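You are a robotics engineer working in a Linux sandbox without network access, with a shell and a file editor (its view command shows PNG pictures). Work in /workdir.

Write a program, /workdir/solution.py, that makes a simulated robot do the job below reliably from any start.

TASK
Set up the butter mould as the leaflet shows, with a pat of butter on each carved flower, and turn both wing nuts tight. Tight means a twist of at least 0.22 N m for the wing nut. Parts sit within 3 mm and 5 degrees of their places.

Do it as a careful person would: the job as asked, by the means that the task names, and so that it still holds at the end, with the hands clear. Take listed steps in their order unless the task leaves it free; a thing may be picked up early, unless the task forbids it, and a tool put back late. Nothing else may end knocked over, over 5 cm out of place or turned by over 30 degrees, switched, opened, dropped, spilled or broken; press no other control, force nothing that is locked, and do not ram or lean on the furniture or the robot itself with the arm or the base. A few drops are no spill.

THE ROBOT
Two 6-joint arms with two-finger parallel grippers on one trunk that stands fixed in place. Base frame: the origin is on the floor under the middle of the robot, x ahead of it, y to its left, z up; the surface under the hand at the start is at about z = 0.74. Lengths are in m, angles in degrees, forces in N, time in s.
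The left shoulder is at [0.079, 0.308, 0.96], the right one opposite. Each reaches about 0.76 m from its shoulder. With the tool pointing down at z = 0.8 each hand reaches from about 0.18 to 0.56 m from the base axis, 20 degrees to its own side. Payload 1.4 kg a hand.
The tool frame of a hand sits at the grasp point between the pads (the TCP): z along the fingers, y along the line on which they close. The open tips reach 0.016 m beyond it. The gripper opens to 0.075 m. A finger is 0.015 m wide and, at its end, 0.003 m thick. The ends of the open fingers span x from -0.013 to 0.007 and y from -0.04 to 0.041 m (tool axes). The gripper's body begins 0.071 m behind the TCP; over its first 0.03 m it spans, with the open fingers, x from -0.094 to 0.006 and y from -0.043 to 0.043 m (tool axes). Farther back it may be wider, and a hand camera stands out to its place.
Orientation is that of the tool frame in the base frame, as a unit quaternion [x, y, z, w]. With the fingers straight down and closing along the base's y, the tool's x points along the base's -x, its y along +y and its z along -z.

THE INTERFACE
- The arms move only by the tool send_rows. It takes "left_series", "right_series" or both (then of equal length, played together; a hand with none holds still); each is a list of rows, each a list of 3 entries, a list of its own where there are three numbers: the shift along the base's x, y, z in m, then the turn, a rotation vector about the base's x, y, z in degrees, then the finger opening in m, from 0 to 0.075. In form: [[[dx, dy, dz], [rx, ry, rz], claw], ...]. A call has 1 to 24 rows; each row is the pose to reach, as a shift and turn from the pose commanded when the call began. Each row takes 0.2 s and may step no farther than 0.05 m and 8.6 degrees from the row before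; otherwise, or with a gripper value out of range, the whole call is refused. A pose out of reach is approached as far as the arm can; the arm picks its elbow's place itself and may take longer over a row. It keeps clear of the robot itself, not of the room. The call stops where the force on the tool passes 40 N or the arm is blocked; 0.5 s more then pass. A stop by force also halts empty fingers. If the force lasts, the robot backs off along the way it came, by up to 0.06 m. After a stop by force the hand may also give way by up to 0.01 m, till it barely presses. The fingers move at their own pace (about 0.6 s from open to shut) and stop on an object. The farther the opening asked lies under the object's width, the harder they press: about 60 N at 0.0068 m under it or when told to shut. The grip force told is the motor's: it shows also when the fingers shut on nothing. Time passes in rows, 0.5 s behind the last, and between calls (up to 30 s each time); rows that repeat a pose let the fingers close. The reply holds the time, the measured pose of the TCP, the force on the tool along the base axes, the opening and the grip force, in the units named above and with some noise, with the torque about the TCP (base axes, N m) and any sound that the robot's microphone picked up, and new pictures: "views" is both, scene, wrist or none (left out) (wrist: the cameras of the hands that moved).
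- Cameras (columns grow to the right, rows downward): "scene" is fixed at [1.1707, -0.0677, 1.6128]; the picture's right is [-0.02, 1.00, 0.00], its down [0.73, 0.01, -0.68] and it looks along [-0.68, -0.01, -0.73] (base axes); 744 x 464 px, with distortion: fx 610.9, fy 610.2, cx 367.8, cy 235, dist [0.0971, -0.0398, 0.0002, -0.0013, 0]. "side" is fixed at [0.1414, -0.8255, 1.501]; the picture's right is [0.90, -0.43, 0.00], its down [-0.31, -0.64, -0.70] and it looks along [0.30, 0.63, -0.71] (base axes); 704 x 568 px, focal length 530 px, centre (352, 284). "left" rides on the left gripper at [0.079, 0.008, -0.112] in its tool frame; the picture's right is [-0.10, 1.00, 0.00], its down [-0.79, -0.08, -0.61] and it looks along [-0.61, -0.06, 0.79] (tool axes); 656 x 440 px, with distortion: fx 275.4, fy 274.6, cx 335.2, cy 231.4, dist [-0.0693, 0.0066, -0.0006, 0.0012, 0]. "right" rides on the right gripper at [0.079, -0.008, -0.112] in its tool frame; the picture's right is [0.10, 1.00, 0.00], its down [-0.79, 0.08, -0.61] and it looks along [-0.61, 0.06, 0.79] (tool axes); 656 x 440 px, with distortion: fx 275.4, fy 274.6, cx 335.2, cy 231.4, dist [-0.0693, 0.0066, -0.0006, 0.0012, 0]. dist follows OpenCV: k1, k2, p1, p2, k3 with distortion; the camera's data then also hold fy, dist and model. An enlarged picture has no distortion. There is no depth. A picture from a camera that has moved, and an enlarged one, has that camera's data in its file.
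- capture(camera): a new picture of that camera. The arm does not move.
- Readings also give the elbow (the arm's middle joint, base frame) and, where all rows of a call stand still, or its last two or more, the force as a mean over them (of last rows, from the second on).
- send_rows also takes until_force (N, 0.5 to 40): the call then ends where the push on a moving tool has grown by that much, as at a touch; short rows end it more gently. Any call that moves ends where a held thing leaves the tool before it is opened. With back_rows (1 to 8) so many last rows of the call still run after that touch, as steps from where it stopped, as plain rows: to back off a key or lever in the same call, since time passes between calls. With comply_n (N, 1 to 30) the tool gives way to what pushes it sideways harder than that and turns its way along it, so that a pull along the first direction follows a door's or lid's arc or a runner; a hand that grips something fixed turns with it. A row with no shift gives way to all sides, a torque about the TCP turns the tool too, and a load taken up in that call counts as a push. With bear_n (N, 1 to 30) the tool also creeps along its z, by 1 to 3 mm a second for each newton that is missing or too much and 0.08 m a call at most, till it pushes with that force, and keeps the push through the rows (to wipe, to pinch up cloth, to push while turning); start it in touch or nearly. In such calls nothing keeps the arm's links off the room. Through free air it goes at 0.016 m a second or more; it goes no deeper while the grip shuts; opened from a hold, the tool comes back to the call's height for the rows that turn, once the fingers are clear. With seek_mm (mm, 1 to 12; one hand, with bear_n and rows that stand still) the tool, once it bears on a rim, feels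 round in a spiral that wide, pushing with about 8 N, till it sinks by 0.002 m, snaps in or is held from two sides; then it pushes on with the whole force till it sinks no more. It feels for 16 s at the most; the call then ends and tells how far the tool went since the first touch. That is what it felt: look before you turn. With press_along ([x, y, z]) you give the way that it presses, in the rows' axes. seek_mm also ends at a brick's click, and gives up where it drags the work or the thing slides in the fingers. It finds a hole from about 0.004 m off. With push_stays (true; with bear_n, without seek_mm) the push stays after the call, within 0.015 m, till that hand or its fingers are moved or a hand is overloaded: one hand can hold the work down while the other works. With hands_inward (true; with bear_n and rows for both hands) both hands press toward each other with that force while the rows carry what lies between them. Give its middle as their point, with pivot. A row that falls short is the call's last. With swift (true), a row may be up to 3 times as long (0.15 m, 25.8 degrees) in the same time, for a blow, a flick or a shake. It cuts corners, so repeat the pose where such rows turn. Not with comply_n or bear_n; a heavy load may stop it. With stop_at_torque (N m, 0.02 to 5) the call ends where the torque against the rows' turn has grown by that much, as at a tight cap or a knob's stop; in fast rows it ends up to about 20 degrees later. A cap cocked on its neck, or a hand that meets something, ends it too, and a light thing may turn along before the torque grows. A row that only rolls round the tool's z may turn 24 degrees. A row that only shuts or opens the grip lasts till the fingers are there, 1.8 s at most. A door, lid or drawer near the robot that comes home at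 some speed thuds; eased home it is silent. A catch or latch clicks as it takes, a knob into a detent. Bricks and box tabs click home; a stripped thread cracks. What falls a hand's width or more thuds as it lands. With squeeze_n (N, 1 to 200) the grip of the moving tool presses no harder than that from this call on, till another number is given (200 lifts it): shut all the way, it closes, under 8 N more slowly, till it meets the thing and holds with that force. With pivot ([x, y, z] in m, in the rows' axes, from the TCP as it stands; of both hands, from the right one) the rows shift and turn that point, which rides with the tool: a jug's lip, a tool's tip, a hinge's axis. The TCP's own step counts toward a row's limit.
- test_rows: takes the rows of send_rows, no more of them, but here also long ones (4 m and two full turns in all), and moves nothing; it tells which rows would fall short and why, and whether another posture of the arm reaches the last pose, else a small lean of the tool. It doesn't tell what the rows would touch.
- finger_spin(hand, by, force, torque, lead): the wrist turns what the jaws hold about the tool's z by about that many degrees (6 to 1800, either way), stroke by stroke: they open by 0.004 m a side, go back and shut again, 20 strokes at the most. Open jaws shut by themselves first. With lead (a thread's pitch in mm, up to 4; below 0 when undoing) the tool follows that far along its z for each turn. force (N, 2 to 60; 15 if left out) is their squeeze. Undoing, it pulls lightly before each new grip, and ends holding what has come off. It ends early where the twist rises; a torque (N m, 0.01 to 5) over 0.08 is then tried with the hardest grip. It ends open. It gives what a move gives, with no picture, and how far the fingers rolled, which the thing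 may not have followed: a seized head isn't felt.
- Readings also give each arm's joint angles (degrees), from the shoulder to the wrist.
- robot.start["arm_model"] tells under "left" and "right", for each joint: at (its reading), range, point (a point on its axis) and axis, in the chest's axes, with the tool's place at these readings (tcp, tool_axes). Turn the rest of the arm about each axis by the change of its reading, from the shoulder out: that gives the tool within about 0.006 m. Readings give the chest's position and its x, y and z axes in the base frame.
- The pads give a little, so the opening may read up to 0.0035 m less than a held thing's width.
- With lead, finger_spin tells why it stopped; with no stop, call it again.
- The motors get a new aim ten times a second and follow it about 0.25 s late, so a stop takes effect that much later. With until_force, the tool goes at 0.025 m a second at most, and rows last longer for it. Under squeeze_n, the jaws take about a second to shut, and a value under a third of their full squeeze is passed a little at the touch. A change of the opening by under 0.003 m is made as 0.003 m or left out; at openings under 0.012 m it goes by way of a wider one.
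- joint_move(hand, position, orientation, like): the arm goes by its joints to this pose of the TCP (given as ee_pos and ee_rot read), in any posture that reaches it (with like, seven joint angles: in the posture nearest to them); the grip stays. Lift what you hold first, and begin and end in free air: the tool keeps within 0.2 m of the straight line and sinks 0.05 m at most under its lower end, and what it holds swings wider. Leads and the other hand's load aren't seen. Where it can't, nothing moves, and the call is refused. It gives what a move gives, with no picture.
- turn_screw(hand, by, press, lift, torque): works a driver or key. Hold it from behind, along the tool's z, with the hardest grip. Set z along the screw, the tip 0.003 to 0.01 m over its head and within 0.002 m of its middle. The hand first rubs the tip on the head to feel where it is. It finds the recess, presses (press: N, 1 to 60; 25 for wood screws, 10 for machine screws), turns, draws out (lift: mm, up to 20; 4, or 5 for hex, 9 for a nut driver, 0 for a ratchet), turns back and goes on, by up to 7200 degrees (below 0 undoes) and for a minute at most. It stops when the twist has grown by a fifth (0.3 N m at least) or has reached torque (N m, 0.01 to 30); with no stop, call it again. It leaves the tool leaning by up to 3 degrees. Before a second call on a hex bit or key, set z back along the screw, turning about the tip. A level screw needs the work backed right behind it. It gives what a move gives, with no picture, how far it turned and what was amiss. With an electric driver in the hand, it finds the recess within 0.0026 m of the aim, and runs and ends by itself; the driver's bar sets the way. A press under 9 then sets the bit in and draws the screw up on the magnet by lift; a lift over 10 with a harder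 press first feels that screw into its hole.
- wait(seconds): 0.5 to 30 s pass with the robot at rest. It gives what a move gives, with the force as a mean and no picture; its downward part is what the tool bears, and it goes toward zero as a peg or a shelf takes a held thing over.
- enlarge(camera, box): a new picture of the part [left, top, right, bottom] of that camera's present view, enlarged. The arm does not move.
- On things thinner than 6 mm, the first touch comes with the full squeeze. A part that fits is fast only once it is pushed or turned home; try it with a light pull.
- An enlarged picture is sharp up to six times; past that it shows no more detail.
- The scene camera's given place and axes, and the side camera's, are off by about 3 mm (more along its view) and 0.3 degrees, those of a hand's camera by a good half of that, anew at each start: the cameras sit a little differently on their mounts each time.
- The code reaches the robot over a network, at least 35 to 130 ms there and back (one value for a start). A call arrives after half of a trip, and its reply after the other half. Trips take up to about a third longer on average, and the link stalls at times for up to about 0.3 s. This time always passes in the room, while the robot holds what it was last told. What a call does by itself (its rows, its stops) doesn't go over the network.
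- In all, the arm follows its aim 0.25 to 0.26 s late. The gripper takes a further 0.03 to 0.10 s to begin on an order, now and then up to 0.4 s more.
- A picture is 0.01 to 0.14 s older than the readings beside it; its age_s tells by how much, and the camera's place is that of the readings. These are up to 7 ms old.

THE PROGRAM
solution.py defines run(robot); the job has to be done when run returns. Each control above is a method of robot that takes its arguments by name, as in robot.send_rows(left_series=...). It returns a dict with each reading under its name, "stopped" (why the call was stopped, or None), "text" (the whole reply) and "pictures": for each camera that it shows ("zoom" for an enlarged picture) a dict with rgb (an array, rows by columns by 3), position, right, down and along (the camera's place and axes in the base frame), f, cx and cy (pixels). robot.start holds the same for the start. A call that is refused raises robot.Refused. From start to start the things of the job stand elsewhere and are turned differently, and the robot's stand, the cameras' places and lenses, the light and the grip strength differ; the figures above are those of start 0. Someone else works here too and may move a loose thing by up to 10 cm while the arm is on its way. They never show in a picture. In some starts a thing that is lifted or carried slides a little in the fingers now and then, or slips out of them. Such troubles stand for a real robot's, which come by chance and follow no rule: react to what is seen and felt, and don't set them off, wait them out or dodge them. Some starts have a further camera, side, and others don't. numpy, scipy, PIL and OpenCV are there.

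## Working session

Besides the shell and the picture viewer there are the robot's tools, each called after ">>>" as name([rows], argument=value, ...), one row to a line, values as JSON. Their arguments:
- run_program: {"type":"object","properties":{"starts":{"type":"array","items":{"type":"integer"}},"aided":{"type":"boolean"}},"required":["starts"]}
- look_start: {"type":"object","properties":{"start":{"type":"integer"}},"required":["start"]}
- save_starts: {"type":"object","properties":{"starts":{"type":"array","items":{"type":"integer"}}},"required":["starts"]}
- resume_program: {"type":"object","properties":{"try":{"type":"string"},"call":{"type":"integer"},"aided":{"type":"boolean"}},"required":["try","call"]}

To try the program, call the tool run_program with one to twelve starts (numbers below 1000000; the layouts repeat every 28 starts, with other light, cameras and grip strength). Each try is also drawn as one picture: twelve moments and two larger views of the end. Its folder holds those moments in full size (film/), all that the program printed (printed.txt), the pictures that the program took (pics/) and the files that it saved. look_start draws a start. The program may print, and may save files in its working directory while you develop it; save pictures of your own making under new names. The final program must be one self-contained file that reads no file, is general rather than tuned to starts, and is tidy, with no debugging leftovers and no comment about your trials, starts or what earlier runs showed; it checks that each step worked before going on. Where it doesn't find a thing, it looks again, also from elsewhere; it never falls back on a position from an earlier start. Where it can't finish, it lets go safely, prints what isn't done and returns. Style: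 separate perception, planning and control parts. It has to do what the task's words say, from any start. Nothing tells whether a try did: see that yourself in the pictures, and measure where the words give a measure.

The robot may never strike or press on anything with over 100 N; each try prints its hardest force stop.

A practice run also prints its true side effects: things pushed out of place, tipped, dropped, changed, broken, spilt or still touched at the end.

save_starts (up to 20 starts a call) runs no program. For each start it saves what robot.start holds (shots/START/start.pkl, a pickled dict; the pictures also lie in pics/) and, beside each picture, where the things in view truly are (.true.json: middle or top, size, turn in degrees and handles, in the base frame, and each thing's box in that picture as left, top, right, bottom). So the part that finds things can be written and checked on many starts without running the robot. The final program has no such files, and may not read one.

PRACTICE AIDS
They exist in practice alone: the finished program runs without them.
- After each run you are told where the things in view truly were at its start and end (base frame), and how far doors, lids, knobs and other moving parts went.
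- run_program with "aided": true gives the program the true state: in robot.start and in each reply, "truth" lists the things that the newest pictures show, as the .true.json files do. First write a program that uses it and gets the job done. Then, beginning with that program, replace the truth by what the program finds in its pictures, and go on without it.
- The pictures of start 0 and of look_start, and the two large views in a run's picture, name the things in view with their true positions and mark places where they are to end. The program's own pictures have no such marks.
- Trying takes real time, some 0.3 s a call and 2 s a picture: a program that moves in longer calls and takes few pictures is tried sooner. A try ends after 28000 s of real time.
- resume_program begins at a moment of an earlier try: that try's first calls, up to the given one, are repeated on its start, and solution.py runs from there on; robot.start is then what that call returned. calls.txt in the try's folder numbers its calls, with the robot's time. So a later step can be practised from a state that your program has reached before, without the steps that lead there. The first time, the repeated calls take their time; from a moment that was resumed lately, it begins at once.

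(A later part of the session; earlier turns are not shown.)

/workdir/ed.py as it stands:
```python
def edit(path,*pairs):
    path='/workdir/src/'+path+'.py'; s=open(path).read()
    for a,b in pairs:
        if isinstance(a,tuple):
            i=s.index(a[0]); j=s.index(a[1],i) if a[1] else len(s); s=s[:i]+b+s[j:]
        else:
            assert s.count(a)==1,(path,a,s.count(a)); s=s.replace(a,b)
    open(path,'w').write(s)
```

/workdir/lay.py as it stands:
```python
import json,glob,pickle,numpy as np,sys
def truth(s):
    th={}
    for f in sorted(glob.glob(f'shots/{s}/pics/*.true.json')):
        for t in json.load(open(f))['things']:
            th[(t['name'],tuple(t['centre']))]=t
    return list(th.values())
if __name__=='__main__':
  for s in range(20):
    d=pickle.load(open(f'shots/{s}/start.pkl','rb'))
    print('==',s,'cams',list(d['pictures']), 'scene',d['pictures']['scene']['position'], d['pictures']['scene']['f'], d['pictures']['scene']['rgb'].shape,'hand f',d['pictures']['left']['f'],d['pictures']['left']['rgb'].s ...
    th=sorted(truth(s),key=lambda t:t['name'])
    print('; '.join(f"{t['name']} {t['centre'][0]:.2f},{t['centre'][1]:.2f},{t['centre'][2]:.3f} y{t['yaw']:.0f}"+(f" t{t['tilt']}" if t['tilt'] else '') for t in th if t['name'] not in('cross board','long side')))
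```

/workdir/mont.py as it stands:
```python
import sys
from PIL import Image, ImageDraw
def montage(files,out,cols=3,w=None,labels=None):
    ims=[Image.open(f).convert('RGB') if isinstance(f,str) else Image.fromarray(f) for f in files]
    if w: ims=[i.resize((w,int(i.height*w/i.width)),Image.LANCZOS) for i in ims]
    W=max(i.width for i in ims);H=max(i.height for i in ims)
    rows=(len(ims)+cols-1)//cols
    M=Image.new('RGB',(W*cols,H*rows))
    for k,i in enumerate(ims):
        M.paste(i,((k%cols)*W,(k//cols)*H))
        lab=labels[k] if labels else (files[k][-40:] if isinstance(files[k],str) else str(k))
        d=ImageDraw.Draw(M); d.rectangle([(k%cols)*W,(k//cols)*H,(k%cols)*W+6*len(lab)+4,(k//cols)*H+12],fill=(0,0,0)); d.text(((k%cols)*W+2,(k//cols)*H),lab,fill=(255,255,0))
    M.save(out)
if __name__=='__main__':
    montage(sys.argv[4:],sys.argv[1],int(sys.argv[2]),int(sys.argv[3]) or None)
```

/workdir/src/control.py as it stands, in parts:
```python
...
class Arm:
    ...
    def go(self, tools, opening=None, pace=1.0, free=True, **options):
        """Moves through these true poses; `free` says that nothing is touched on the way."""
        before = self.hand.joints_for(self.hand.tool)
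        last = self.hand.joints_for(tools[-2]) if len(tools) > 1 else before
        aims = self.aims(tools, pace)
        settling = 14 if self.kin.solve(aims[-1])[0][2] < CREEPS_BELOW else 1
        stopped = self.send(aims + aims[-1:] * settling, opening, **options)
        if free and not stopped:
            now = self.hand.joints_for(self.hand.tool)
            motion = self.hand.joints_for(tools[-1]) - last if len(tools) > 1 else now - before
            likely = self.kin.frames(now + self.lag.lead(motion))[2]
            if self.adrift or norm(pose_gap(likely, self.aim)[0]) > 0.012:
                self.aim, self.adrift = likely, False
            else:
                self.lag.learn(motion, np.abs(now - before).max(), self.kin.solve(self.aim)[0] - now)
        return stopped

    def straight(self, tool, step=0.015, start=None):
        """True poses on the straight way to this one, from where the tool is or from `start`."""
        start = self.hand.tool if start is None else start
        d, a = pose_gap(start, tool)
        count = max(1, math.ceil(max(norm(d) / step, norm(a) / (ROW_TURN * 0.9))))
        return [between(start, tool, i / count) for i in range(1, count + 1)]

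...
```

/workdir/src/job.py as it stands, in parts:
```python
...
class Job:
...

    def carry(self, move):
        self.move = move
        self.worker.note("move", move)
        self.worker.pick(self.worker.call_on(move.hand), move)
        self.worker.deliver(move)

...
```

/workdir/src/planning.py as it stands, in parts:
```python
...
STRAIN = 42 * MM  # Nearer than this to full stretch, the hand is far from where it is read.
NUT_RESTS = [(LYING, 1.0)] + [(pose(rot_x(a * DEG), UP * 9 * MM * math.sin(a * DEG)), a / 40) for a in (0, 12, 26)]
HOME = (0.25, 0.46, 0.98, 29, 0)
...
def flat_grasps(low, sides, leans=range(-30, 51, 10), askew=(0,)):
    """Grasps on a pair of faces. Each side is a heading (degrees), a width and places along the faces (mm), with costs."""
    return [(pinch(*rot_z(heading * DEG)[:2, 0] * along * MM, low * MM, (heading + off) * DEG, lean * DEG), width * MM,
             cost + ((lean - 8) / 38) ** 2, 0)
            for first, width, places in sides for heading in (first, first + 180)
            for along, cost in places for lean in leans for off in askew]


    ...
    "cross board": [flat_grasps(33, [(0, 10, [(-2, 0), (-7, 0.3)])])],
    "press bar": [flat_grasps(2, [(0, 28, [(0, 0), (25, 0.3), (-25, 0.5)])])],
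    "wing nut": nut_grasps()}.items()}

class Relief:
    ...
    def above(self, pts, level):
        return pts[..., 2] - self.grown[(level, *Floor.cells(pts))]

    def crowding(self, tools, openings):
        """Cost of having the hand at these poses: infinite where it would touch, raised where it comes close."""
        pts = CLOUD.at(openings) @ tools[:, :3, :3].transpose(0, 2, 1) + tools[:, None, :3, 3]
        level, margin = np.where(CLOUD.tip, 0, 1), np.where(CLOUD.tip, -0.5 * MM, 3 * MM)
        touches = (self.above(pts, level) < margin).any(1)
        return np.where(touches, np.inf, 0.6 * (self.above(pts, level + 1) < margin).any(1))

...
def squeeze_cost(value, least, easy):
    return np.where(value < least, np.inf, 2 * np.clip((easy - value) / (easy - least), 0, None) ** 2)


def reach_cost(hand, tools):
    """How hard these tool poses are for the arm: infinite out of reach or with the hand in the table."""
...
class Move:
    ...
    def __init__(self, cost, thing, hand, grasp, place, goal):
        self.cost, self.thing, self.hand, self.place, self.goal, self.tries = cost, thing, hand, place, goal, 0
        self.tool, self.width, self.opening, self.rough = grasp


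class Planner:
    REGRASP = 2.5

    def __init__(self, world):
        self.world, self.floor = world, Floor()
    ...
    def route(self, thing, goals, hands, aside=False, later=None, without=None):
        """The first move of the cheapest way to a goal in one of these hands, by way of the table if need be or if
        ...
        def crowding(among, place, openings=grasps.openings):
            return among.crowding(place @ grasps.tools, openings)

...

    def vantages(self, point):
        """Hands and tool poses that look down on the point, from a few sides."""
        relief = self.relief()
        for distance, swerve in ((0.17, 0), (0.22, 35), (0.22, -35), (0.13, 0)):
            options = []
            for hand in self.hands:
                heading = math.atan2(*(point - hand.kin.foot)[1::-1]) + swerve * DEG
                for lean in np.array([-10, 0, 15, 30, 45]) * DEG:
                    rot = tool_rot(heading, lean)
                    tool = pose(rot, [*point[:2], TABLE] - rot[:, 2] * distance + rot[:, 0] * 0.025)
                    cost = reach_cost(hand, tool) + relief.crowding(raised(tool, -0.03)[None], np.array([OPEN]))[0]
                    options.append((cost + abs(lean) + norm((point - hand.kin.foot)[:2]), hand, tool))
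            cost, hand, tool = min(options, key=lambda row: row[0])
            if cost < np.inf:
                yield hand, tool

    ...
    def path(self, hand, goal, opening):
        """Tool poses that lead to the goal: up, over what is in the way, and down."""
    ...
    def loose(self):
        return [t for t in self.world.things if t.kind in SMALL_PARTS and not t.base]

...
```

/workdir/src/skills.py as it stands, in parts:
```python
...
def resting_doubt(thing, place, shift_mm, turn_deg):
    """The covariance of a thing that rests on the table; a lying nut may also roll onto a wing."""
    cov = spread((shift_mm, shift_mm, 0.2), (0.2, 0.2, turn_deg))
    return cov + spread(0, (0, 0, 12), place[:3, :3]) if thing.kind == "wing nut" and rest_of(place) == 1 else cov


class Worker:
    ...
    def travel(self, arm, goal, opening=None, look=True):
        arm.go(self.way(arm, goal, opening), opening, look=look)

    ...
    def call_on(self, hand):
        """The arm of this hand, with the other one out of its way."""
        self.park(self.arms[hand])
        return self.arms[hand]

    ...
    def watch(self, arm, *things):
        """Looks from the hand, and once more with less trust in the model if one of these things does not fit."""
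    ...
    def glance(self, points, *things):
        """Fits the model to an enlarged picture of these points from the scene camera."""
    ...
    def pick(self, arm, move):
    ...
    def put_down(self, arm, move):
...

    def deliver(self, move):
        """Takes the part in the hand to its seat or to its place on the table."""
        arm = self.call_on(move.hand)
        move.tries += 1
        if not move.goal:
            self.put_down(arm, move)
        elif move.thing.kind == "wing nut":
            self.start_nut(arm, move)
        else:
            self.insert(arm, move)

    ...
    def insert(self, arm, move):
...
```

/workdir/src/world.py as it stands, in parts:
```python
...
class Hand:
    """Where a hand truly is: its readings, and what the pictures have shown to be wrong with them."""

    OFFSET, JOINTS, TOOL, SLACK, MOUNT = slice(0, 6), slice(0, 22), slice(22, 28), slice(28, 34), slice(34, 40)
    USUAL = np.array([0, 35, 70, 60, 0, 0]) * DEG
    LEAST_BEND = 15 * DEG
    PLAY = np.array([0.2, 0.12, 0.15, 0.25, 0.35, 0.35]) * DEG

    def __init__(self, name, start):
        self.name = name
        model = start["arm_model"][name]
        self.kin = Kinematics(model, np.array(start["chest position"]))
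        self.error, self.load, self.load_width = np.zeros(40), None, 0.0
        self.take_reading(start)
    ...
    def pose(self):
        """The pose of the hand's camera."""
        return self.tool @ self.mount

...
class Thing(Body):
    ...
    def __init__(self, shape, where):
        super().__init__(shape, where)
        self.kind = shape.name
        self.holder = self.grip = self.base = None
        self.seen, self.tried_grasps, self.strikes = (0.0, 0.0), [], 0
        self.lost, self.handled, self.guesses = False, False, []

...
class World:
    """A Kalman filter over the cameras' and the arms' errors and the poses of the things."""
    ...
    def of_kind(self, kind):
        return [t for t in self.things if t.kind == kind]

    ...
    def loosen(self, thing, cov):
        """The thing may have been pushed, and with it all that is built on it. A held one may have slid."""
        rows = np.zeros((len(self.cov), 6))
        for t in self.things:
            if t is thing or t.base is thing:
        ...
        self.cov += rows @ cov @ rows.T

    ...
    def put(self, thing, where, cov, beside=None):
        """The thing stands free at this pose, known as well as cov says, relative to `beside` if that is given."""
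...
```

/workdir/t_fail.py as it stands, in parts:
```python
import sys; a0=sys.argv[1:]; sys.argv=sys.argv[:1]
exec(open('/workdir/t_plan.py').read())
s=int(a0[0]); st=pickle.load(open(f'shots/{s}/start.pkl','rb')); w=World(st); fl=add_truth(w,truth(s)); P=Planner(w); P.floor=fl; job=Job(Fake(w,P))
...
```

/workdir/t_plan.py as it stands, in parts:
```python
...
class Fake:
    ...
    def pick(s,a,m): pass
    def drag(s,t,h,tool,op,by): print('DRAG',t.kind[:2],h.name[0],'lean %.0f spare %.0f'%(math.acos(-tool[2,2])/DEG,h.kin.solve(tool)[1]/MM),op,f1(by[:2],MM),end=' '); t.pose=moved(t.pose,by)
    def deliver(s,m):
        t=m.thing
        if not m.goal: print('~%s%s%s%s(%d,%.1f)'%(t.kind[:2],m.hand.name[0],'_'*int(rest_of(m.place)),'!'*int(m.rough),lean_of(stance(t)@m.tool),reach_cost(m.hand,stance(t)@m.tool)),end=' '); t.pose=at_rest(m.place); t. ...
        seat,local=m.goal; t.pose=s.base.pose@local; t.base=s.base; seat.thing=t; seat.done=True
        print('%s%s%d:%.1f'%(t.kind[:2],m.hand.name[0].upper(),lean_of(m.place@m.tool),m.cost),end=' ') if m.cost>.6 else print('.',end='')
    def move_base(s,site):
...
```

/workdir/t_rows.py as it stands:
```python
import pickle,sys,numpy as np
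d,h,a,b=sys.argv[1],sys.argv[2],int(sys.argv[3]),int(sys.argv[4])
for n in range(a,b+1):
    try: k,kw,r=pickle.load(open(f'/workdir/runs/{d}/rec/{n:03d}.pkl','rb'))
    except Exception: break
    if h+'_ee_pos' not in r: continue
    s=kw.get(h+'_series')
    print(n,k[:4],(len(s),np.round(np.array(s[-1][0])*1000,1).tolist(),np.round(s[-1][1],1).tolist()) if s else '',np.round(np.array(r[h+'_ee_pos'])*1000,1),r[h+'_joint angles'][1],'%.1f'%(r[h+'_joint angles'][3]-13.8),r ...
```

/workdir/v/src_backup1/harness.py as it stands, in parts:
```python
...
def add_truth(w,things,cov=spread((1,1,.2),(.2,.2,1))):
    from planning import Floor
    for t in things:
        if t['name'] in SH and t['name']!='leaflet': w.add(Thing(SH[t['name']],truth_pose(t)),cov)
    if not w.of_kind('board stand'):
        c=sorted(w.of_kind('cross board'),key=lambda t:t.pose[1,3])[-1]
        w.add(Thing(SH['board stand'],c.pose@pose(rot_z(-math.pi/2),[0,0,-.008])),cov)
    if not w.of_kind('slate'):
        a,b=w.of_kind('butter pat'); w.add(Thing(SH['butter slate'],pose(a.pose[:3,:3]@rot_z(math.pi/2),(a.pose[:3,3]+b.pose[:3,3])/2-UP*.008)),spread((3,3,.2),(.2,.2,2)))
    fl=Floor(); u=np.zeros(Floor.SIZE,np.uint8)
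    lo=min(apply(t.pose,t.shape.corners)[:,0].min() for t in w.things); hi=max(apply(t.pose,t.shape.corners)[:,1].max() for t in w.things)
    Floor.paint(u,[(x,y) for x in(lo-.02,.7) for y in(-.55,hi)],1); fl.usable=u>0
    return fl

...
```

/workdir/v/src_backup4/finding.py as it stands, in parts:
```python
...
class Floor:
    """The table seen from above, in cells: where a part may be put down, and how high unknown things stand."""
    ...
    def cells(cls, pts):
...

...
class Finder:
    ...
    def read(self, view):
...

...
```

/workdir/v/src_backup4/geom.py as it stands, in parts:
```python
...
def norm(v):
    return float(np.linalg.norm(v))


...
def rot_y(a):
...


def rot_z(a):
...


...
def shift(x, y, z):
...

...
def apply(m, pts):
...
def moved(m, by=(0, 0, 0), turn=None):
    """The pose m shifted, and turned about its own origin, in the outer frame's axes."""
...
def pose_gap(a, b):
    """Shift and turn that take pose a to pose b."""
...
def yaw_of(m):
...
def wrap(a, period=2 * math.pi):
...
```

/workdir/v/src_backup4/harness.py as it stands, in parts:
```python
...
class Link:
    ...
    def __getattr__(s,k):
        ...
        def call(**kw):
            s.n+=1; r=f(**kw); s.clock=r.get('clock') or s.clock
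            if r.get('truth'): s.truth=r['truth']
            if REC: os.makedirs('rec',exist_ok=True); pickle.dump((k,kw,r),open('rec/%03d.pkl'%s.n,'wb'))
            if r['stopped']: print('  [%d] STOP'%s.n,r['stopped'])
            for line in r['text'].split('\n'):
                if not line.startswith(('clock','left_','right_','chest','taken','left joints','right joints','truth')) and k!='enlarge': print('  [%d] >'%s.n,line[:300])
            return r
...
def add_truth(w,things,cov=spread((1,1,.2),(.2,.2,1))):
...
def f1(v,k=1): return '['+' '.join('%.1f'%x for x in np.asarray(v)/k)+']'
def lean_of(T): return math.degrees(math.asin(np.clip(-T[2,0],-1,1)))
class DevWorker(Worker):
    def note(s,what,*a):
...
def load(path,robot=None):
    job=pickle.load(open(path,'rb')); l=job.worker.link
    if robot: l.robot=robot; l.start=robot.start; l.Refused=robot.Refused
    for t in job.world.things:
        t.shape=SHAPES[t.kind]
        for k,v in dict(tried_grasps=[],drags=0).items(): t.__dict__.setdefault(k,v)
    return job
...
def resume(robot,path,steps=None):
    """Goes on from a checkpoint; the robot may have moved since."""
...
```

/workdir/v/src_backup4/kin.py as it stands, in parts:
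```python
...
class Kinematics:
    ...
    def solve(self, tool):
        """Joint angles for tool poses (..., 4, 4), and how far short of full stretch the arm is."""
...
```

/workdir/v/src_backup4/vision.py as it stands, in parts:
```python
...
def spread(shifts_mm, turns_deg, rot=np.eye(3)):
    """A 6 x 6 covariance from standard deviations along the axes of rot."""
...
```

```bash
cd /workdir; grep -n "def make_bar" -A14 src/shapes.py; grep -n "class Shape" -A42 src/shapes.py | head -70; grep -n "^def " src/geom.py; grep -n "def tool_rot" -A6 src/geom.py
```

```text
110:def make_bar():
111-    s = make_box("press bar", 135, 14, 14, 1.3)
112-    for way in (-1, 1):
113-        s.prism(circle(way * 118, 5.5), 0, 14, ribs=False, inward=True)
114-    return s.done()
115-
116-
117-def make_nut():
118-    s = Shape("wing nut", (46, 18, 23))
119-    s.rod(0, 9, 0, 12, ends=(1, 1))
120-    s.prism(circle(0, 4), 0, 12, ribs=False, inward=True)
121-    wing = np.array([(8, 2.4), (16.9, 5.3), (23, 16.4), (19.8, 23), (13.4, 23), (7.9, 12.1)])
122-    for outline in (wing, (wing * [-1, 1])[::-1]):
123-        s.prism(outline, -1.8, 1.8, STANDING, rounding=0.4)
124-        s.solid([(x, y, z) for x, z in outline for y in (-1.8, 1.8)])
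5:class Shape:
6-    """A part as the cameras see it: edges, upright cylinders, and convex solids that hide things. Built in mm."""
7-
8-    def __init__(self, name, size):
9-        self.name, self.size = name, np.array(size) * MM
10-        self.lines, self.rods, self.solids = [], [], []
11-
12-    def line(self, a, b, face1, face2, rounding=0.0, weight=1.0):
13-        self.lines.append([*np.multiply(a, MM), *np.multiply(b, MM), *face1, *face2, rounding * MM, weight])
14-
15-    def prism(self, outline, low, high, rot=np.eye(3), rounding=0.0, ribs=True, inward=False, ends=(1, 1), weight=1.0):
16-        """Edges of an anticlockwise outline drawn out along z (of the frame rot); inward makes it a hollow."""
17-        pts = np.column_stack([outline, np.zeros(len(outline))])
18-        ahead = np.roll(pts, -1, 0)
19-        sides = unit(np.cross(ahead - pts, UP)) * (-1 if inward else 1)
20-        for i, (a, b) in enumerate(zip(pts, ahead)):
21-            for z, way, end in ((low, -1, ends[0]), (high, 1, ends[1])):
22-                if end:
23-                    self.line(rot @ (a + UP * z), rot @ (b + UP * z), rot @ sides[i], rot @ UP * way * np.sign(end),
24-                              rounding if end > 0 else 0, weight * abs(end))
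25-            if ribs:
26-                bulges = np.cross(sides[i - 1], sides[i])[2] > 0 and not inward
27-                self.line(rot @ (a + UP * low), rot @ (a + UP * high), rot @ sides[i - 1], rot @ sides[i],
28-                          rounding if bulges else 0, weight)
29-
30-    def solid(self, corners):
31-        corners = np.array(corners, float) * MM
32-        self.solids.append((np.unique(ConvexHull(corners).equations.round(6), axis=0), corners))
33-
34-    def block(self, xs, ys, zs):
35-        self.solid([(x, y, z) for x in xs for y in ys for z in zs])
36-
37-    def rod(self, x, radius, low, high, rounding=0.0, ends=(-1, 1), weight=1.0):
38-        self.prism(circle(x, radius), low, high, rounding=rounding, ribs=False, ends=ends, weight=weight)
39-        self.rods.append([x * MM, radius * MM, low * MM, high * MM, weight])
40-        self.solid([(*p, z) for p in circle(x, radius, 8) for z in (low, high)])
41-
42-    def done(self):
43-        self.lines, self.rods = np.array(self.lines).reshape(-1, 14), np.array(self.rods).reshape(-1, 5)
44-        self.corners = np.vstack([c for _, c in self.solids])
45-        rim = np.vstack([self.corners, *(dots(line.reshape(2, 3), 0.012) for line in self.lines[:, :6])])
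46-        self.rim = rim[np.unique(np.rint(rim / 0.006), axis=0, return_index=True)[1]]
47-        return self
17:def unit(v):
22:def norm(v):
26:def exp_rot(v):
30:def log_rot(rot):
34:def rot_x(a):
38:def rot_y(a):
42:def rot_z(a):
46:def pose(rot=None, pos=(0, 0, 0)):
54:def shift(x, y, z):
58:def inv(m):
62:def apply(m, pts):
66:def moved(m, by=(0, 0, 0), turn=None):
71:def pose_gap(a, b):
76:def yaw_of(m):
80:def wrap(a, period=2 * math.pi):
84:def dots(path, spacing):
89:def tool_rot(heading, lean):
89:def tool_rot(heading, lean):
90-    """Fingers closing level, leaning from straight down toward `heading` (away from the camera)."""
91-    return rot_z(heading) @ rot_y(math.pi - lean)
```

```bash
cd /workdir; python - <<'E'
from ed import edit
edit('world',('self.seen, self.tried_grasps, self.strikes = (0.0, 0.0), [], 0','self.seen, self.tried_grasps, self.strikes, self.rakes = (0.0, 0.0), [], 0, 0'),
 ('LEAST_BEND = 15 * DEG','LEAST_BEND = 18 * DEG'))
edit('control',('''            if self.adrift or norm(pose_gap(likely, self.aim)[0]) > 0.012:
                self.aim, self.adrift = likely, False
            else:
''','''            if self.adrift or (settling == 1 and norm(pose_gap(likely, self.aim)[0]) > 0.012):
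                self.aim, self.adrift = likely, False
            elif settling == 1:
'''))
edit('planning',('''[flat_grasps(2, [(0, 28, [(0, 0), (25, 0.3), (-25, 0.5)])])]''','''[flat_grasps(2, [(0, 28, [(0, 0), (25, 0.3), (-25, 0.5)])])
                  + flat_grasps(2, [(0, 28, [(-65, 2), (-100, 3)])], (20, 30, 40, 47, 53))]'''),
('''    def vantages(self, point):''','''    def rakes(self, thing, bar):
        """Poses of the bar, slanting down behind a far part, each with the pull that draws the part nearer; best first."""
        relief, outline = self.relief(thing, bar), apply(thing.pose, thing.shape.rim)
        room, lasting = relief.room(), relief.room(self.reserved)
        outward = min((thing.centre - hand.kin.foot for hand in self.hands), key=norm)
        level, found = outline[:, 2].max() - 9 * MM, []
        for swerve, length in itertools.product(np.arange(-40, 41, 10) * DEG, (0.07, 0.1, 0.13)):
            heading = math.atan2(*outward[1::-1]) + swerve
            ahead = rot_z(heading)[:, 0]
            behind = ((outline - thing.centre) @ ahead + (outline[:, 2] - level) / math.tan(RAKE_SLOPE)).max() + 0.012
            place = pose(rot_z(heading) @ rot_y(RAKE_SLOPE), (*(thing.centre + ahead * behind)[:2], level))
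            place = place @ shift(-bar.shape.size[0] / 2, 0, 0)
            way = -np.linspace(0, length, 9)[:, None, None] * ahead
            gaps = room[Floor.cells(outline + way)].min(1)
            if gaps.min() >= min(gaps[0], 8 * MM) and relief.above(apply(place, bar.shape.rim) + way, 1).min() > 0:
                cost = squeeze_cost(lasting[Floor.cells(outline + way[-1])].min(), 0.01, 0.05) + (swerve / 0.5) ** 2
                cost += (wrap(heading - yaw_of(thing.pose), math.pi / 2) / 0.4) ** 2 + ((0.12 - length) / 0.05) ** 2
                found.append((cost, place, -ahead * length))
        return [row[1:] for row in sorted(found, key=lambda row: row[0]) if row[0] < np.inf]

    def vantages(self, point):'''),
('''NUT_RESTS =''','''RAKE_SLOPE = 20 * DEG
NUT_RESTS ='''),
('''        self.tool, self.width, self.opening, self.rough = grasp
''','''        self.tool, self.width, self.opening, self.rough = grasp
        self.rakes = None

    def spare(self):
        """How far short of full stretch the arm is at the grasp."""
        return self.hand.kin.solve(self.thing.pose @ self.tool)[1]
'''))
edit('skills',('''        if not move.goal:
            self.put_down(arm, move)
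''','''        if move.rakes:
            self.rake(arm, move)
        if not move.goal:
            self.put_down(arm, move)
'''),
('''    def deliver(self, move):''','''    def rake(self, arm, move):
        """Draws a far part nearer with the end of the bar, which is then to go back to where it lay."""
        bar, (thing, pull) = move.thing, move.rakes
        start = moved(move.place, -thing.pose[:3, 3])
        move.rakes, move.goal, move.place = None, None, bar.guesses[0]
        thing.rakes += 1

        def tool(height, part=0.0):
            return moved(start, thing.pose[:3, 3] + UP * height + pull * part) @ inv(bar.grip)

        self.travel(arm, tool(0.04))
        self.watch(arm, bar, thing)
        arm.go(arm.straight(tool(0.01)), look=True)
        self.watch(arm, bar, thing)
        self.glance(apply(thing.pose, thing.shape.corners), bar, thing)
        self.note("grasp", arm, tool(0.01))
        way = arm.straight(tool(-2 * MM), 0.005) + arm.straight(tool(-2 * MM, 1), 0.008, tool(-2 * MM))
        arm.go(way + arm.straight(tool(0.04, 0.9), 0.012, way[-1]), free=False)
        there = moved(thing.pose, pull * 0.85)
        self.world.put(thing, there, resting_doubt(thing, there, 15, 15))
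        self.world.loosen(bar, spread((1, 0.2, 1), (0.2, 2, 0.2)))
        thing.lost, thing.guesses, thing.tried_grasps = True, [there], []

    def deliver(self, move):'''))
edit('job',('''    def carry(self, move):
        self.move = move
''','''    def rake_for(self, thing):
        """The move with the bar that serves to draw a far part nearer, or None."""
        bar = self.world.of_kind("press bar")[0]
        if thing.kind in SMALL_PARTS and thing is not bar and not bar.base and thing.rakes < 3:
            for place, pull in self.planner.rakes(thing, bar)[:6]:
                move = self.planner.route(bar, [place, place @ pose(rot_z(math.pi))], self.planner.hands)
                if move and move.spare() > STRAIN:
                    move.rakes = None if move.goal is None else (thing, pull)
                    return move
        return None

    def carry(self, move):
        if move.spare() < (STRAIN if move.thing.tried_grasps else 0.03):
            move = self.rake_for(move.thing) or move
        self.move = move
'''))
s=open('t_plan.py').read()
i=s.index('    def drag('); j=s.index('    def deliver')
s=s[:i]+s[j:]
s=s.replace('''        t=m.thing
''','''        t=m.thing
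        if m.rakes:
            u,pull=m.rakes; u.rakes+=1; print('RAKE',u.kind[:2],m.hand.name[0],'c%.1f picklean %d along %d spare %.0f/%.0f pull'%(m.cost,lean_of(t.pose@m.tool),abs(m.tool[0,3])/MM,m.spare()/MM,m.hand.kin.solve(m.place@m.tool)[1]/MM),f1(pull[:2],MM),end=' '); u.pose=moved(u.pose,pull*.85); return
''')
open('t_plan.py','w').write(s)
s=open('src/harness.py').read().replace("dict(tried_grasps=[],drags=0)","dict(tried_grasps=[],rakes=0)")
open('src/harness.py','w').write(s)
E
(python t_plan.py 0 11 13 15 > /tmp/a.txt &  python t_plan.py 16 17 18 > /tmp/b.txt; wait); cat /tmp/a.txt /tmp/b.txt
```

```text
0 ~prl(20,0.0) ~prr(9,0.0) ~cal!(54,0.2) ~wir_!(35,4.4) ~wir(-19,0.0) ~wir_(29,3.9) ~wir(-9,0.0) BASE [320.0 -30.0] -90 (0.073, 'gap 102', '0s') ..............8s
11 ~wil(-9,3.7) ~wir(48,0.0) ~wil(20,0.1) RAKE ca l c12.8 picklean 53 along 107 spare 172/13 pull [-119.6 -50.9] BASE [410.0 15.0] -80 (0.0, 'gap 100', '0s') .~cal(40,0.2) .........prR40:0.8 ...5s
13 ~prr(20,0.0) ~wir(-9,4.4) ~wil_(15,0.0) ~wil(-29,0.0) BASE [440.0 15.0] -90 (0.0, 'gap 107', '0s') caR40:1.7 caL29:9.4 ........prR40:1.0 ...4s
15 ~prr(9,0.0) ~wil(40,0.0) ~wir(40,0.1) RAKE ca l c4.6 picklean 53 along 107 spare 208/55 pull [-90.7 42.0] BASE [380.0 15.0] 100 (0.0, 'gap 73', '3s') .~cal(47,0.1) .............9s
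16 ~wir(-9,0.0) ~wir(-19,0.0) ~wir(40,0.0) BASE [380.0 -60.0] -90 (0.0, 'gap 91', '0s') ......crL40:1.4 ...~prr(-9,0.0) RAKE pr r c4.7 picklean 53 along 107 spare 73/56 pull [-127.8 -23.8] prR40:1.0 ...9s
17 ~wir_(15,0.0) ~wil(40,0.0) ~wil(20,0.0) ~wir(-19,0.0) BASE [410.0 15.0] 90 (0.023, 'gap 91', '0s') ~cal!(41,0.0) ~cal(29,0.0) caL40:1.5 ~prr(-19,0.0) RAKE ca r c4.6 picklean 47 along 107 spare 44/54 pull [-98.7 -15.8] caR40:2.2 .........prR40:1.0 ..7s
18 ~prr(29,0.0) ~wil(40,0.0) ~wir_(48,3.8) ~wir(-19,0.0) BASE [425.0 45.0] -80 (0.0, 'gap 103', '0s') RAKE ca l c5.1 picklean 53 along 107 spare 184/63 pull [-129.9 5.6] caR29:1.1 RAKE ca l c4.1 picklean 53 along 72 spare 156/68 pull [-60.2 35.7] ~cal!(27,0.0) caL20:1.2 ....crL29:0.9 buR29:1.6 ..prR49:1.2 ..wiR0:0.6 11s
```

```bash
cd /workdir; sed -i 's/(-65, 2), (-100, 3)/(-80, 2.4), (-115, 3)/' src/planning.py; cat > solution.py <<'E'
import sys; sys.path.insert(0,'/workdir/src')
from harness import *
import harness
def run(robot):
    harness.VERB=True
    resume(robot,'/workdir/runs/042_start18/ck/121.pkl',2)
E
sed -i "s/if not line.startswith(('clock',/if not line.startswith(('stops so far','clock',/" src/harness.py
```

```text
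(no output)
```

>>> resume_program(try="042_start18", call=121, aided=true)

```text
start 18: the program ran to its end; ended at 409 s after 26 calls; force stops 0; side effects: none; picture: runs/054_start18/film.png
truly, at the start (base frame, m): mould base middle [0.512, 0.038, 0.8], turned -89.0 degrees; long side middle [0.414, 0.437, 0.776], turned 31.0 degrees; long side middle [0.44, 0.394, 0.776], turned 31.0 degrees; cross board middle [0.466, 0.351, 0.773], turned 31.0 degrees; cross board middle [0.492, 0.309, 0.773], turned 31.0 degrees; cross board middle [0.518, 0.266, 0.773], turned 31.0 degrees; carved plate middle [0.764, 0.393, 0.746], turned -94.0 degrees; butter pat middle [0.461, -0.181, 0.762], turned -6.0 degrees; pressing block middle [0.389, 0.146, 0.756], turned -139.0 degrees; carved plate middle [0.469, -0.377, 0.746], turned 41.0 degrees; butter pat middle [0.453, -0.266, 0.762], turned -6.0 degrees; pressing block middle [0.687, -0.345, 0.756], turned 83.0 degrees; press bar middle [0.351, -0.214, 0.747], turned 95.0 degrees; wing nut middle [0.372, -0.014, 0.749], turned -106.0 degrees; wing nut middle [0.685, -0.212, 0.749], turned 127.0 degrees; butter slate middle [0.457, -0.224, 0.744], turned -96.0 degrees
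truly, at the end (base frame, m): mould base middle [0.365, 0.092, 0.8], turned -90.0 degrees; long side middle [0.414, 0.437, 0.776], turned 31.0 degrees; long side middle [0.44, 0.394, 0.776], turned 31.0 degrees; cross board middle [0.466, 0.351, 0.773], turned 31.0 degrees; cross board middle [0.492, 0.309, 0.773], turned 31.0 degrees; cross board middle [0.518, 0.266, 0.773], turned 31.0 degrees; carved plate middle [0.761, 0.393, 0.746], turned -92.0 degrees; butter pat middle [0.461, -0.181, 0.762], turned -6.0 degrees; pressing block middle [0.359, -0.459, 0.756], turned -160.0 degrees; carved plate middle [0.469, -0.377, 0.746], turned 41.0 degrees; butter pat middle [0.453, -0.266, 0.762], turned -6.0 degrees; pressing block middle [0.687, -0.345, 0.756], turned 83.0 degrees; press bar middle [0.56, 0.028, 0.747], turned 121.0 degrees; wing nut middle [0.312, 0.445, 0.751], turned 39.0 degrees; wing nut middle [0.524, -0.432, 0.749], turned 170.0 degrees; board stand middle [0.466, 0.351, 0.75], turned -59.0 degrees
calls 147 troubles 0 ['STUCK too many tries have failed'] STUCK too many tries have failed
```

```bash
cd /workdir; cut -c1-250 runs/054_start18/log.txt; ls runs/054_start18/ov
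```

```text
[121 346s] === move press bar left cost 8.7 lean 40 w 28 [350.5 -217.7 739.8] -> [560.0 20.0 740.0] False 
[124 358s] look l press 1.00/138 | bad: []
[125 359s] look l press 0.99/126 | bad: []
[126 361s] look l press 0.96/110 | bad: ['butte']
[126 361s] grasp miss [-0.2 -0.6 -0.5] [0.2 -0.1 0.1]
[127 363s] width 27.0 28.0
[128 364s] look l press 0.94/71 | bad: []
[130 371s] tilt 0.32
[132 374s] look l press 1.00/141 | bad: []
CK 132 53s real 4s cpu
[132 374s] === move press bar left cost 5.7 lean 33 w 28 [561.8 19.3 738.9] -> [707.5 385.2 789.2] True 
[133 377s] look l press 0.95/103 | bad: []
[134 379s] look l press 0.97/87 | bad: []
[135 381s] look l press 0.85/53 | bad: []
[135 381s] grasp miss [-0.1 -0.9 0.3] [-0.2 0.1 -0.3]
[136 382s] width 27.0 28.0
[137 384s] look l press 0.86/50 | bad: []
[139 391s] look l press 0.86/50 carve 0.98/42 | bad: ['leafl']
[140 392s] look l press 0.82/50 carve 1.00/24 | bad: ['leafl']
[141 392s] glance press 0.77/331 carve 1.00/192 | bad: []
[141 392s] grasp miss [-2.5 1.0 -0.2] [0.3 0.7 0.3]
[145 406s] tilt 0.4
[147 409s] look l press 0.98/104 | bad: ['leafl', 'cross']
CK 147 118s real 8s cpu
STUCK too many tries have failed
124.jpg
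125.jpg
126.jpg
128.jpg
132.jpg
133.jpg
134.jpg
135.jpg
137.jpg
139.jpg
140.jpg
141.jpg
147.jpg
```

```bash
cd /workdir; python mont.py /tmp/a.png 2 700 runs/054_start18/ov/{137,140,141,147}.jpg; python t_rows.py 054_start18 left 139 145
```

```text
139 send (1, [0.0, 0.0, 0.0], [0.0, 0.0, 0.0]) [585.7 399.7 877.1] 46.4 51.0 [-1.5, 0.3, -0.2] 0.027
140 send (3, [3.0, -1.0, -27.6], [-0.0, -0.3, 0.4]) [587.5 399.4 849.1] 48.3 54.2 [-0.3, -0.4, 0.4] 0.027
142 send (24, [-113.6, 3.3, 36.1], [-0.6, -0.8, -0.4]) [473.  403.2 879.3] 22.1 89.6 [-0.3, -0.1, -2.2] 0.027
143 send (1, [0.0, 0.0, 0.0], [0.0, 0.0, 0.0]) [472.9 402.3 879.2] 22.1 89.7 [0.1, 0.5, -1.6] 0.027
144 send (20, [21.6, -270.5, -116.2], [-12.3, -18.0, -55.0]) [496.3 134.3 766.8] 41.5 98.2 [0.5, 0.1, 0.7] 0.027
145 send (6, [5.4, 2.1, -20.4], [-0.1, -0.8, 0.3]) [500.9 135.6 747.7] 45.3 97.8 [-0.4, -0.9, 0.4] 0.027
```

View /tmp/a.png

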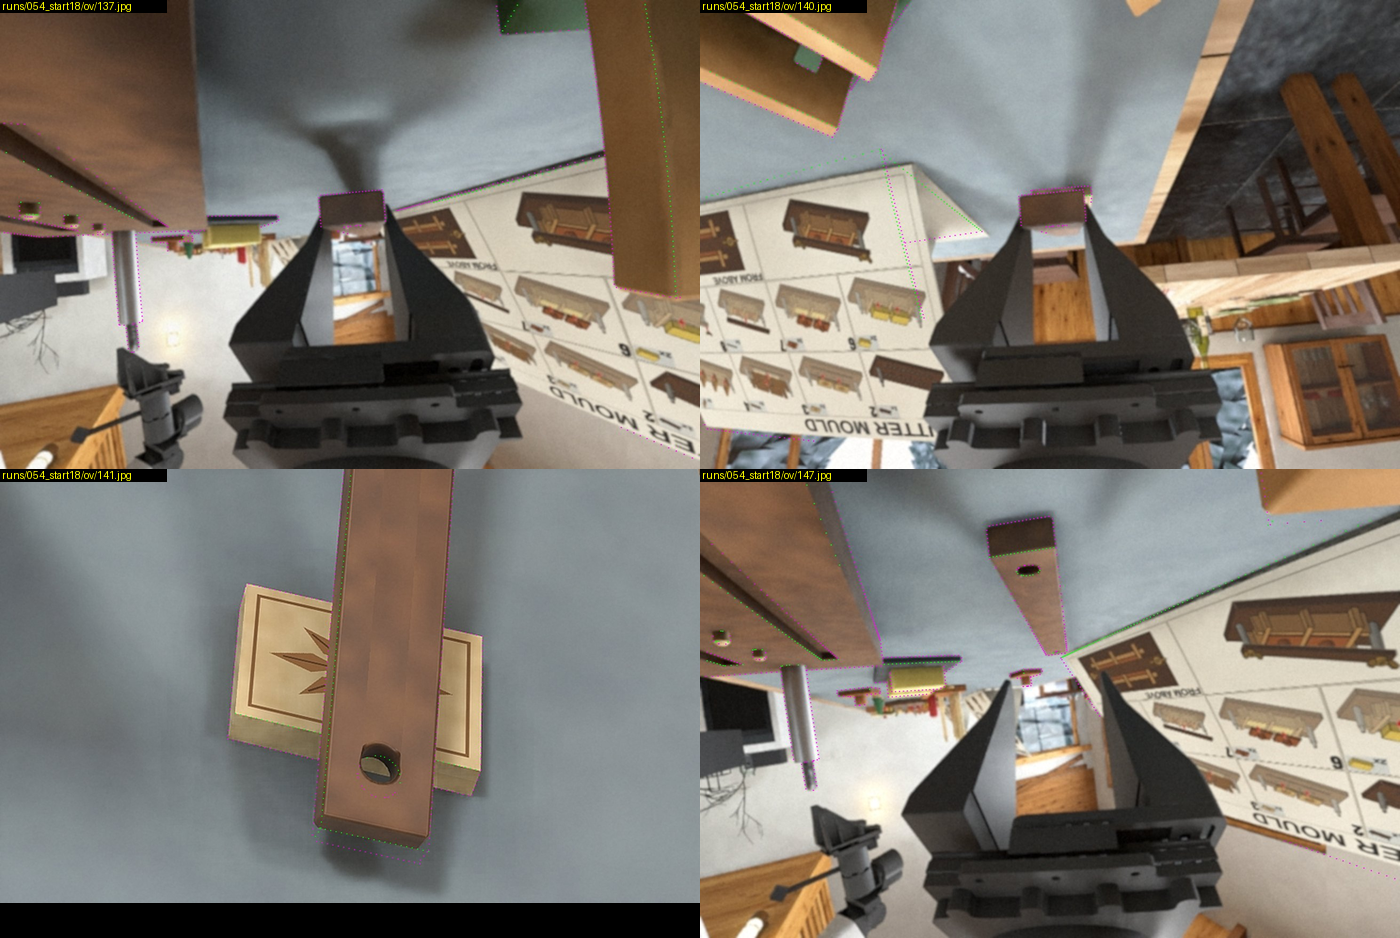

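```bash
cd /workdir; cat > solution.py <<'E'
import sys; sys.path.insert(0,'/workdir/src')
from harness import *
import harness
def run(robot):
    harness.VERB=True
    job=load('/workdir/runs/054_start18/ck/132.pkl',robot); w=job.worker; W=job.world
    thing=max(W.of_kind('carved plate'),key=lambda t:t.pose[0,3])
    m=job.rake_for(thing); arm=w.call_on(m.hand); w.pick(arm,m); bar=m.thing; pull=m.rakes[1]
    start=moved(m.place,-thing.pose[:3,3]); origin=thing.pose[:3,3].copy()
    def tool(h,part=0.): return moved(start,origin+UP*h+pull*part)@inv(bar.grip)
    w.travel(arm,tool(.04)); w.watch(arm,bar,thing)
    def step(h,part):
        arm.go(arm.straight(tool(h,part),.004),free=h>.005)
        W.loosen(bar,spread((.5,.2,.5),(.2,1.5,.2))); W.loosen(thing,spread((4,4,.1),(.1,.1,3)))
        w.glance(apply(thing.pose,thing.shape.corners),bar,thing)
        tip=min(apply(bar.pose,bar.shape.corners),key=lambda p:p[2])
        print(w.link.n,h,part,'tip',f1(tip,MM),'slope %.1f'%(math.asin(abs(bar.pose[2,0]))/DEG),'F',f1(arm.hand.force),f1(arm.hand.torque*10),'plate',f1(thing.centre,MM),[t['centre'] for t in w.link.truth if t['name']=='carved plate'])
    for h,part in ((.01,0),(0,0),(-.006,0),(-.006,.08),(-.006,.16),(-.006,.24),(-.006,.4),(-.006,.6)): step(h,part)
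E
```

```text
(no output)
```

>>> resume_program(try="054_start18", call=132, aided=true)

```text
start 18: the program ran to its end; ended at 407 s after 23 calls; force stops 0; side effects: bm bar is still touched; picture: runs/055_start18/film.png
truly, at the start (base frame, m): mould base middle [0.512, 0.038, 0.8], turned -89.0 degrees; long side middle [0.414, 0.437, 0.776], turned 31.0 degrees; long side middle [0.44, 0.394, 0.776], turned 31.0 degrees; cross board middle [0.466, 0.351, 0.773], turned 31.0 degrees; cross board middle [0.492, 0.309, 0.773], turned 31.0 degrees; cross board middle [0.518, 0.266, 0.773], turned 31.0 degrees; carved plate middle [0.764, 0.393, 0.746], turned -94.0 degrees; butter pat middle [0.461, -0.181, 0.762], turned -6.0 degrees; pressing block middle [0.389, 0.146, 0.756], turned -139.0 degrees; carved plate middle [0.469, -0.377, 0.746], turned 41.0 degrees; butter pat middle [0.453, -0.266, 0.762], turned -6.0 degrees; pressing block middle [0.687, -0.345, 0.756], turned 83.0 degrees; press bar middle [0.351, -0.214, 0.747], turned 95.0 degrees; wing nut middle [0.372, -0.014, 0.749], turned -106.0 degrees; wing nut middle [0.685, -0.212, 0.749], turned 127.0 degrees; butter slate middle [0.457, -0.224, 0.744], turned -96.0 degrees
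truly, at the end (base frame, m): mould base middle [0.365, 0.092, 0.8], turned -90.0 degrees; long side middle [0.414, 0.437, 0.776], turned 31.0 degrees; long side middle [0.44, 0.394, 0.776], turned 31.0 degrees; cross board middle [0.466, 0.351, 0.773], turned 31.0 degrees; cross board middle [0.492, 0.309, 0.773], turned 31.0 degrees; cross board middle [0.518, 0.266, 0.773], turned 31.0 degrees; carved plate middle [0.754, 0.395, 0.746], turned -97.0 degrees; butter pat middle [0.461, -0.181, 0.762], turned -6.0 degrees; pressing block middle [0.359, -0.459, 0.756], turned -160.0 degrees; carved plate middle [0.469, -0.377, 0.746], turned 41.0 degrees; butter pat middle [0.453, -0.266, 0.762], turned -6.0 degrees; pressing block middle [0.687, -0.345, 0.756], turned 83.0 degrees; press bar middle [0.632, 0.398, 0.803], turned 178.0 degrees; wing nut middle [0.312, 0.445, 0.751], turned 39.0 degrees; wing nut middle [0.524, -0.432, 0.749], turned 170.0 degrees; board stand middle [0.466, 0.351, 0.75], turned -59.0 degrees
[133 377s] look l press 0.96/103 | bad: []
[134 379s] look l press 0.97/81 | bad: []
[135 381s] look l press 0.83/53 | bad: []
[135 381s] grasp miss [-0.0 -0.0 -0.3] [-0.3 0.3 0.0]
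[136 382s] width 27.0 28.0
[137 384s] look l press 0.87/48 | bad: []
[139 390s] look l press 0.87/47 carve 1.00/43 | bad: ['leafl']
[141 393s] glance press 0.98/317 carve 1.00/192 | bad: []
141 0.01 0 tip [824.7 396.1 748.6] slope 20.2 F [-0.7 -0.8 -0.5] [0.0 1.0 -0.3] plate [773.6 384.3 745.8] [[0.764, 0.393, 0.746], [0.469, -0.377, 0.746]]
[143 395s] glance press 0.97/345 carve 1.00/193 | bad: []
143 0 0 tip [830.5 392.8 738.8] slope 20.1 F [-1.0 -0.4 -1.4] [0.2 0.7 0.0] plate [773.4 384.5 745.8] [[0.764, 0.393, 0.746], [0.469, -0.377, 0.746]]
[145 396s] glance press 0.97/329 carve 1.00/195 | bad: []
145 -0.006 0 tip [832.6 391.4 734.1] slope 20.0 F [-1.1 0.6 -0.2] [-0.3 1.1 -0.1] plate [773.3 384.6 745.8] [[0.764, 0.393, 0.746], [0.469, -0.377, 0.746]]
[147 398s] glance press 0.96/282 carve 1.00/195 | bad: []
147 -0.006 0.08 tip [823.5 389.5 734.8] slope 20.2 F [2.2 0.2 -1.2] [0.0 0.8 0.2] plate [773.3 384.7 745.8] [[0.764, 0.393, 0.746], [0.469, -0.377, 0.746]]
[149 400s] glance press 0.97/256 carve 1.00/194 | bad: []
149 -0.006 0.16 tip [812.2 365.1 737.8] slope 20.2 F [6.2 1.5 -0.5] [0.1 1.4 0.0] plate [772.3 385.0 745.8] [[0.763, 0.393, 0.746], [0.469, -0.377, 0.746]]
[151 402s] glance press 0.97/238 carve 1.00/196 | bad: []
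151 -0.006 0.24 tip [804.3 366.2 740.0] slope 19.9 F [4.2 1.2 -0.5] [-0.2 0.4 0.2] plate [770.6 385.6 745.8] [[0.761, 0.394, 0.746], [0.469, -0.377, 0.746]]
[153 404s] glance press 0.97/207 carve 1.00/229 | bad: []
153 -0.006 0.4 tip [787.6 368.7 745.8] slope 19.0 F [1.5 -0.2 -0.6] [-0.5 0.3 0.1] plate [765.2 386.4 745.8] [[0.756, 0.395, 0.746], [0.469, -0.377, 0.746]]
[155 407s] glance press 0.98/142 carve 1.00/240 | bad: []
155 -0.006 0.6 tip [763.7 371.0 748.4] slope 18.2 F [1.0 0.7 -0.3] [0.0 -0.7 0.3] plate [763.8 386.4 745.7] [[0.754, 0.395, 0.746], [0.469, -0.377, 0.746]]
```

```bash
cd /workdir; python - <<'E'
from ed import edit
edit('planning',(('    def rakes(self, thing, bar):','    def vantages'),'''    def rakes(self, thing, bar):
        """Poses of the bar with its far end on the table aslant behind a far part, each with the sideways sweep that
        brings the part nearer; best first."""
        relief, outline = self.relief(thing, bar), apply(thing.pose, thing.shape.rim)
        room, lasting = relief.room(), relief.room(self.reserved)
        outward, found = min((thing.centre - hand.kin.foot for hand in self.hands), key=norm), []
        for swerve, slope, gain in itertools.product((-50, -40, -30, 30, 40, 50), (7, 14), (0.04, 0.055, 0.07)):
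            turn = rot_z(math.atan2(*outward[1::-1]) + swerve * DEG)
            sweep, length = turn[:, 1] * np.sign(swerve), gain / math.sin(abs(swerve) * DEG)
            clear = ((thing.centre - outline) @ sweep).max() + bar.shape.size[1] / 2 + 8 * MM
            tip = thing.centre + turn[:, 0] * (0.04 - slope * MM) - sweep * clear
            place = pose(turn @ rot_y(slope * DEG), (*tip[:2], TABLE + 1 * MM)) @ shift(-bar.shape.size[0] / 2, 0, 0)
            way = np.linspace(0, length, 9)[:, None, None] * sweep
            gaps = room[Floor.cells(outline + way)].min(1)
            if gaps.min() >= min(gaps[0], 0.012) and relief.above(apply(place, bar.shape.rim) + way, 1).min() > 0:
                cost = squeeze_cost(lasting[Floor.cells(outline + way[-1])].min(), 0.012, 0.05) + slope / 10
                found.append((cost + (length / 0.1) ** 2 + ((0.07 - gain) / 0.02) ** 2, place, sweep * (length + 8 * MM)))
        return [row[1:] for row in sorted(found, key=lambda row: row[0]) if row[0] < np.inf]

'''),('RAKE_SLOPE = 20 * DEG\n',''))
edit('job',('''[:6]:''','''[:12]:'''),('''                if move and move.spare() > STRAIN:
''','''                if move and move.cost < 11:
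'''))
edit('skills',('moved(thing.pose, pull * 0.85)','moved(thing.pose, pull * 0.9)'))
E
(python t_plan.py 0 11 13 15 > /tmp/a.txt &  python t_plan.py 16 17 18 > /tmp/b.txt; wait); cat /tmp/a.txt /tmp/b.txt
```

```text
0 ~prl(20,0.0) ~prr(9,0.0) ~cal!(54,0.2) ~wir_!(35,4.4) ~wir(-19,0.0) ~wir_(29,3.9) ~wir(-9,0.0) BASE [320.0 -30.0] -90 (0.073, 'gap 102', '0s') ..............9s
11 ~wil(-9,3.7) ~wir(48,0.0) ~wil(20,0.1) ~cal!(48,9.1) BASE [410.0 15.0] -80 (0.0, 'gap 100', '0s') .caL20:1.8 ........prR40:0.8 ...5s
13 ~prr(20,0.0) ~wir(-9,4.4) ~wil_(15,0.0) ~wil(-29,0.0) BASE [440.0 15.0] -90 (0.0, 'gap 107', '0s') caR40:1.7 caL29:9.4 ........prR40:1.0 ...5s
15 ~prr(9,0.0) ~wil(40,0.0) ~wir(40,0.1) ~cal!(48,5.8) BASE [380.0 15.0] 100 (0.0, 'gap 73', '3s') .~car(40,0.0) .............10s
16 ~wir(-9,0.0) ~wir(-19,0.0) ~wir(40,0.0) BASE [380.0 -60.0] -90 (0.0, 'gap 91', '0s') ......crL40:1.4 ...prR58:8.5 ...8s
17 ~wir_(15,0.0) ~wil(40,0.0) ~wil(20,0.0) ~wir(-19,0.0) BASE [410.0 15.0] 90 (0.023, 'gap 91', '0s') ~cal!(41,0.0) ~cal(29,0.0) caL40:1.5 caR47:11.9 ............7s
18 ~prr(29,0.0) ~wil(40,0.0) ~wir_(48,3.8) ~wir(-19,0.0) BASE [425.0 45.0] -80 (0.0, 'gap 103', '0s') ~cal!(54,6.5) caR29:1.1 caL40:2.4 ....crL29:0.9 buR29:1.6 ..prR49:1.2 ..wiR0:0.6 9s
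```

```bash
cd /workdir; cat > t_rake.py <<'E'
import sys; sys.path.insert(0,'/workdir/src')
from harness import *
from lay import truth
for s in map(int,sys.argv[1:]):
    st=pickle.load(open(f'shots/{s}/start.pkl','rb')); w=World(st); fl=add_truth(w,truth(s)); P=Planner(w); P.floor=fl
    bar=w.of_kind('press bar')[0]; base=w.of_kind('base')[0]
    t=max(P.loose(),key=lambda t:min(norm(t.centre-h.kin.foot) for h in P.hands))
    R=P.rakes(t,bar); g=GRASPS['press bar']; print(s,t.kind,f1(t.centre,MM),len(R),'bar',f1(bar.centre,MM),round(yaw_of(bar.pose)/DEG))
    for place,pull in R[:8]:
        T=place@g.tools; c=np.array([reach_cost(h,T)+P.relief(bar).crowding(T,g.widths) for h in P.hands]); h,i=np.unravel_index(np.argmin(c),c.shape)
        m=P.route(bar,[place,place@pose(rot_z(math.pi))],P.hands)
        print('  ',f1(pull[:2],MM),'slope %.0f'%(math.asin(-place[2,0])/DEG),'best %.1f'%c.min(),'spare %.0f'%(P.hands[h].kin.solve(T[i])[1]/MM),m and '%.1f'%m.cost, m and m.goal)
E
python t_rake.py 11 13 15 16 17 18
```

```text
11 carved plate [764.0 214.0 746.0] 0 bar [320.0 -240.0 747.0] -90
13 carved plate [676.0 315.0 746.0] 0 bar [408.0 -339.0 747.0] -79
15 carved plate [726.0 360.0 746.0] 3 bar [295.0 -221.0 747.0] -88
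   [-81.5 56.8] slope 7 best inf spare -227 None None
   [-81.5 56.8] slope 14 best inf spare -241 None None
   [-82.9 82.5] slope 14 best 6.6 spare 15 11.5 0
16 pressing block [757.0 -416.0 745.2] 0 bar [288.0 -326.0 747.0] -85
17 carved plate [746.0 -190.0 746.0] 1 bar [351.0 -320.0 747.0] 87
   [-93.4 114.8] slope 14 best 0.2 spare 48 10.7 None
18 carved plate [764.0 393.0 746.0] 0 bar [351.0 -214.0 747.0] 95
```

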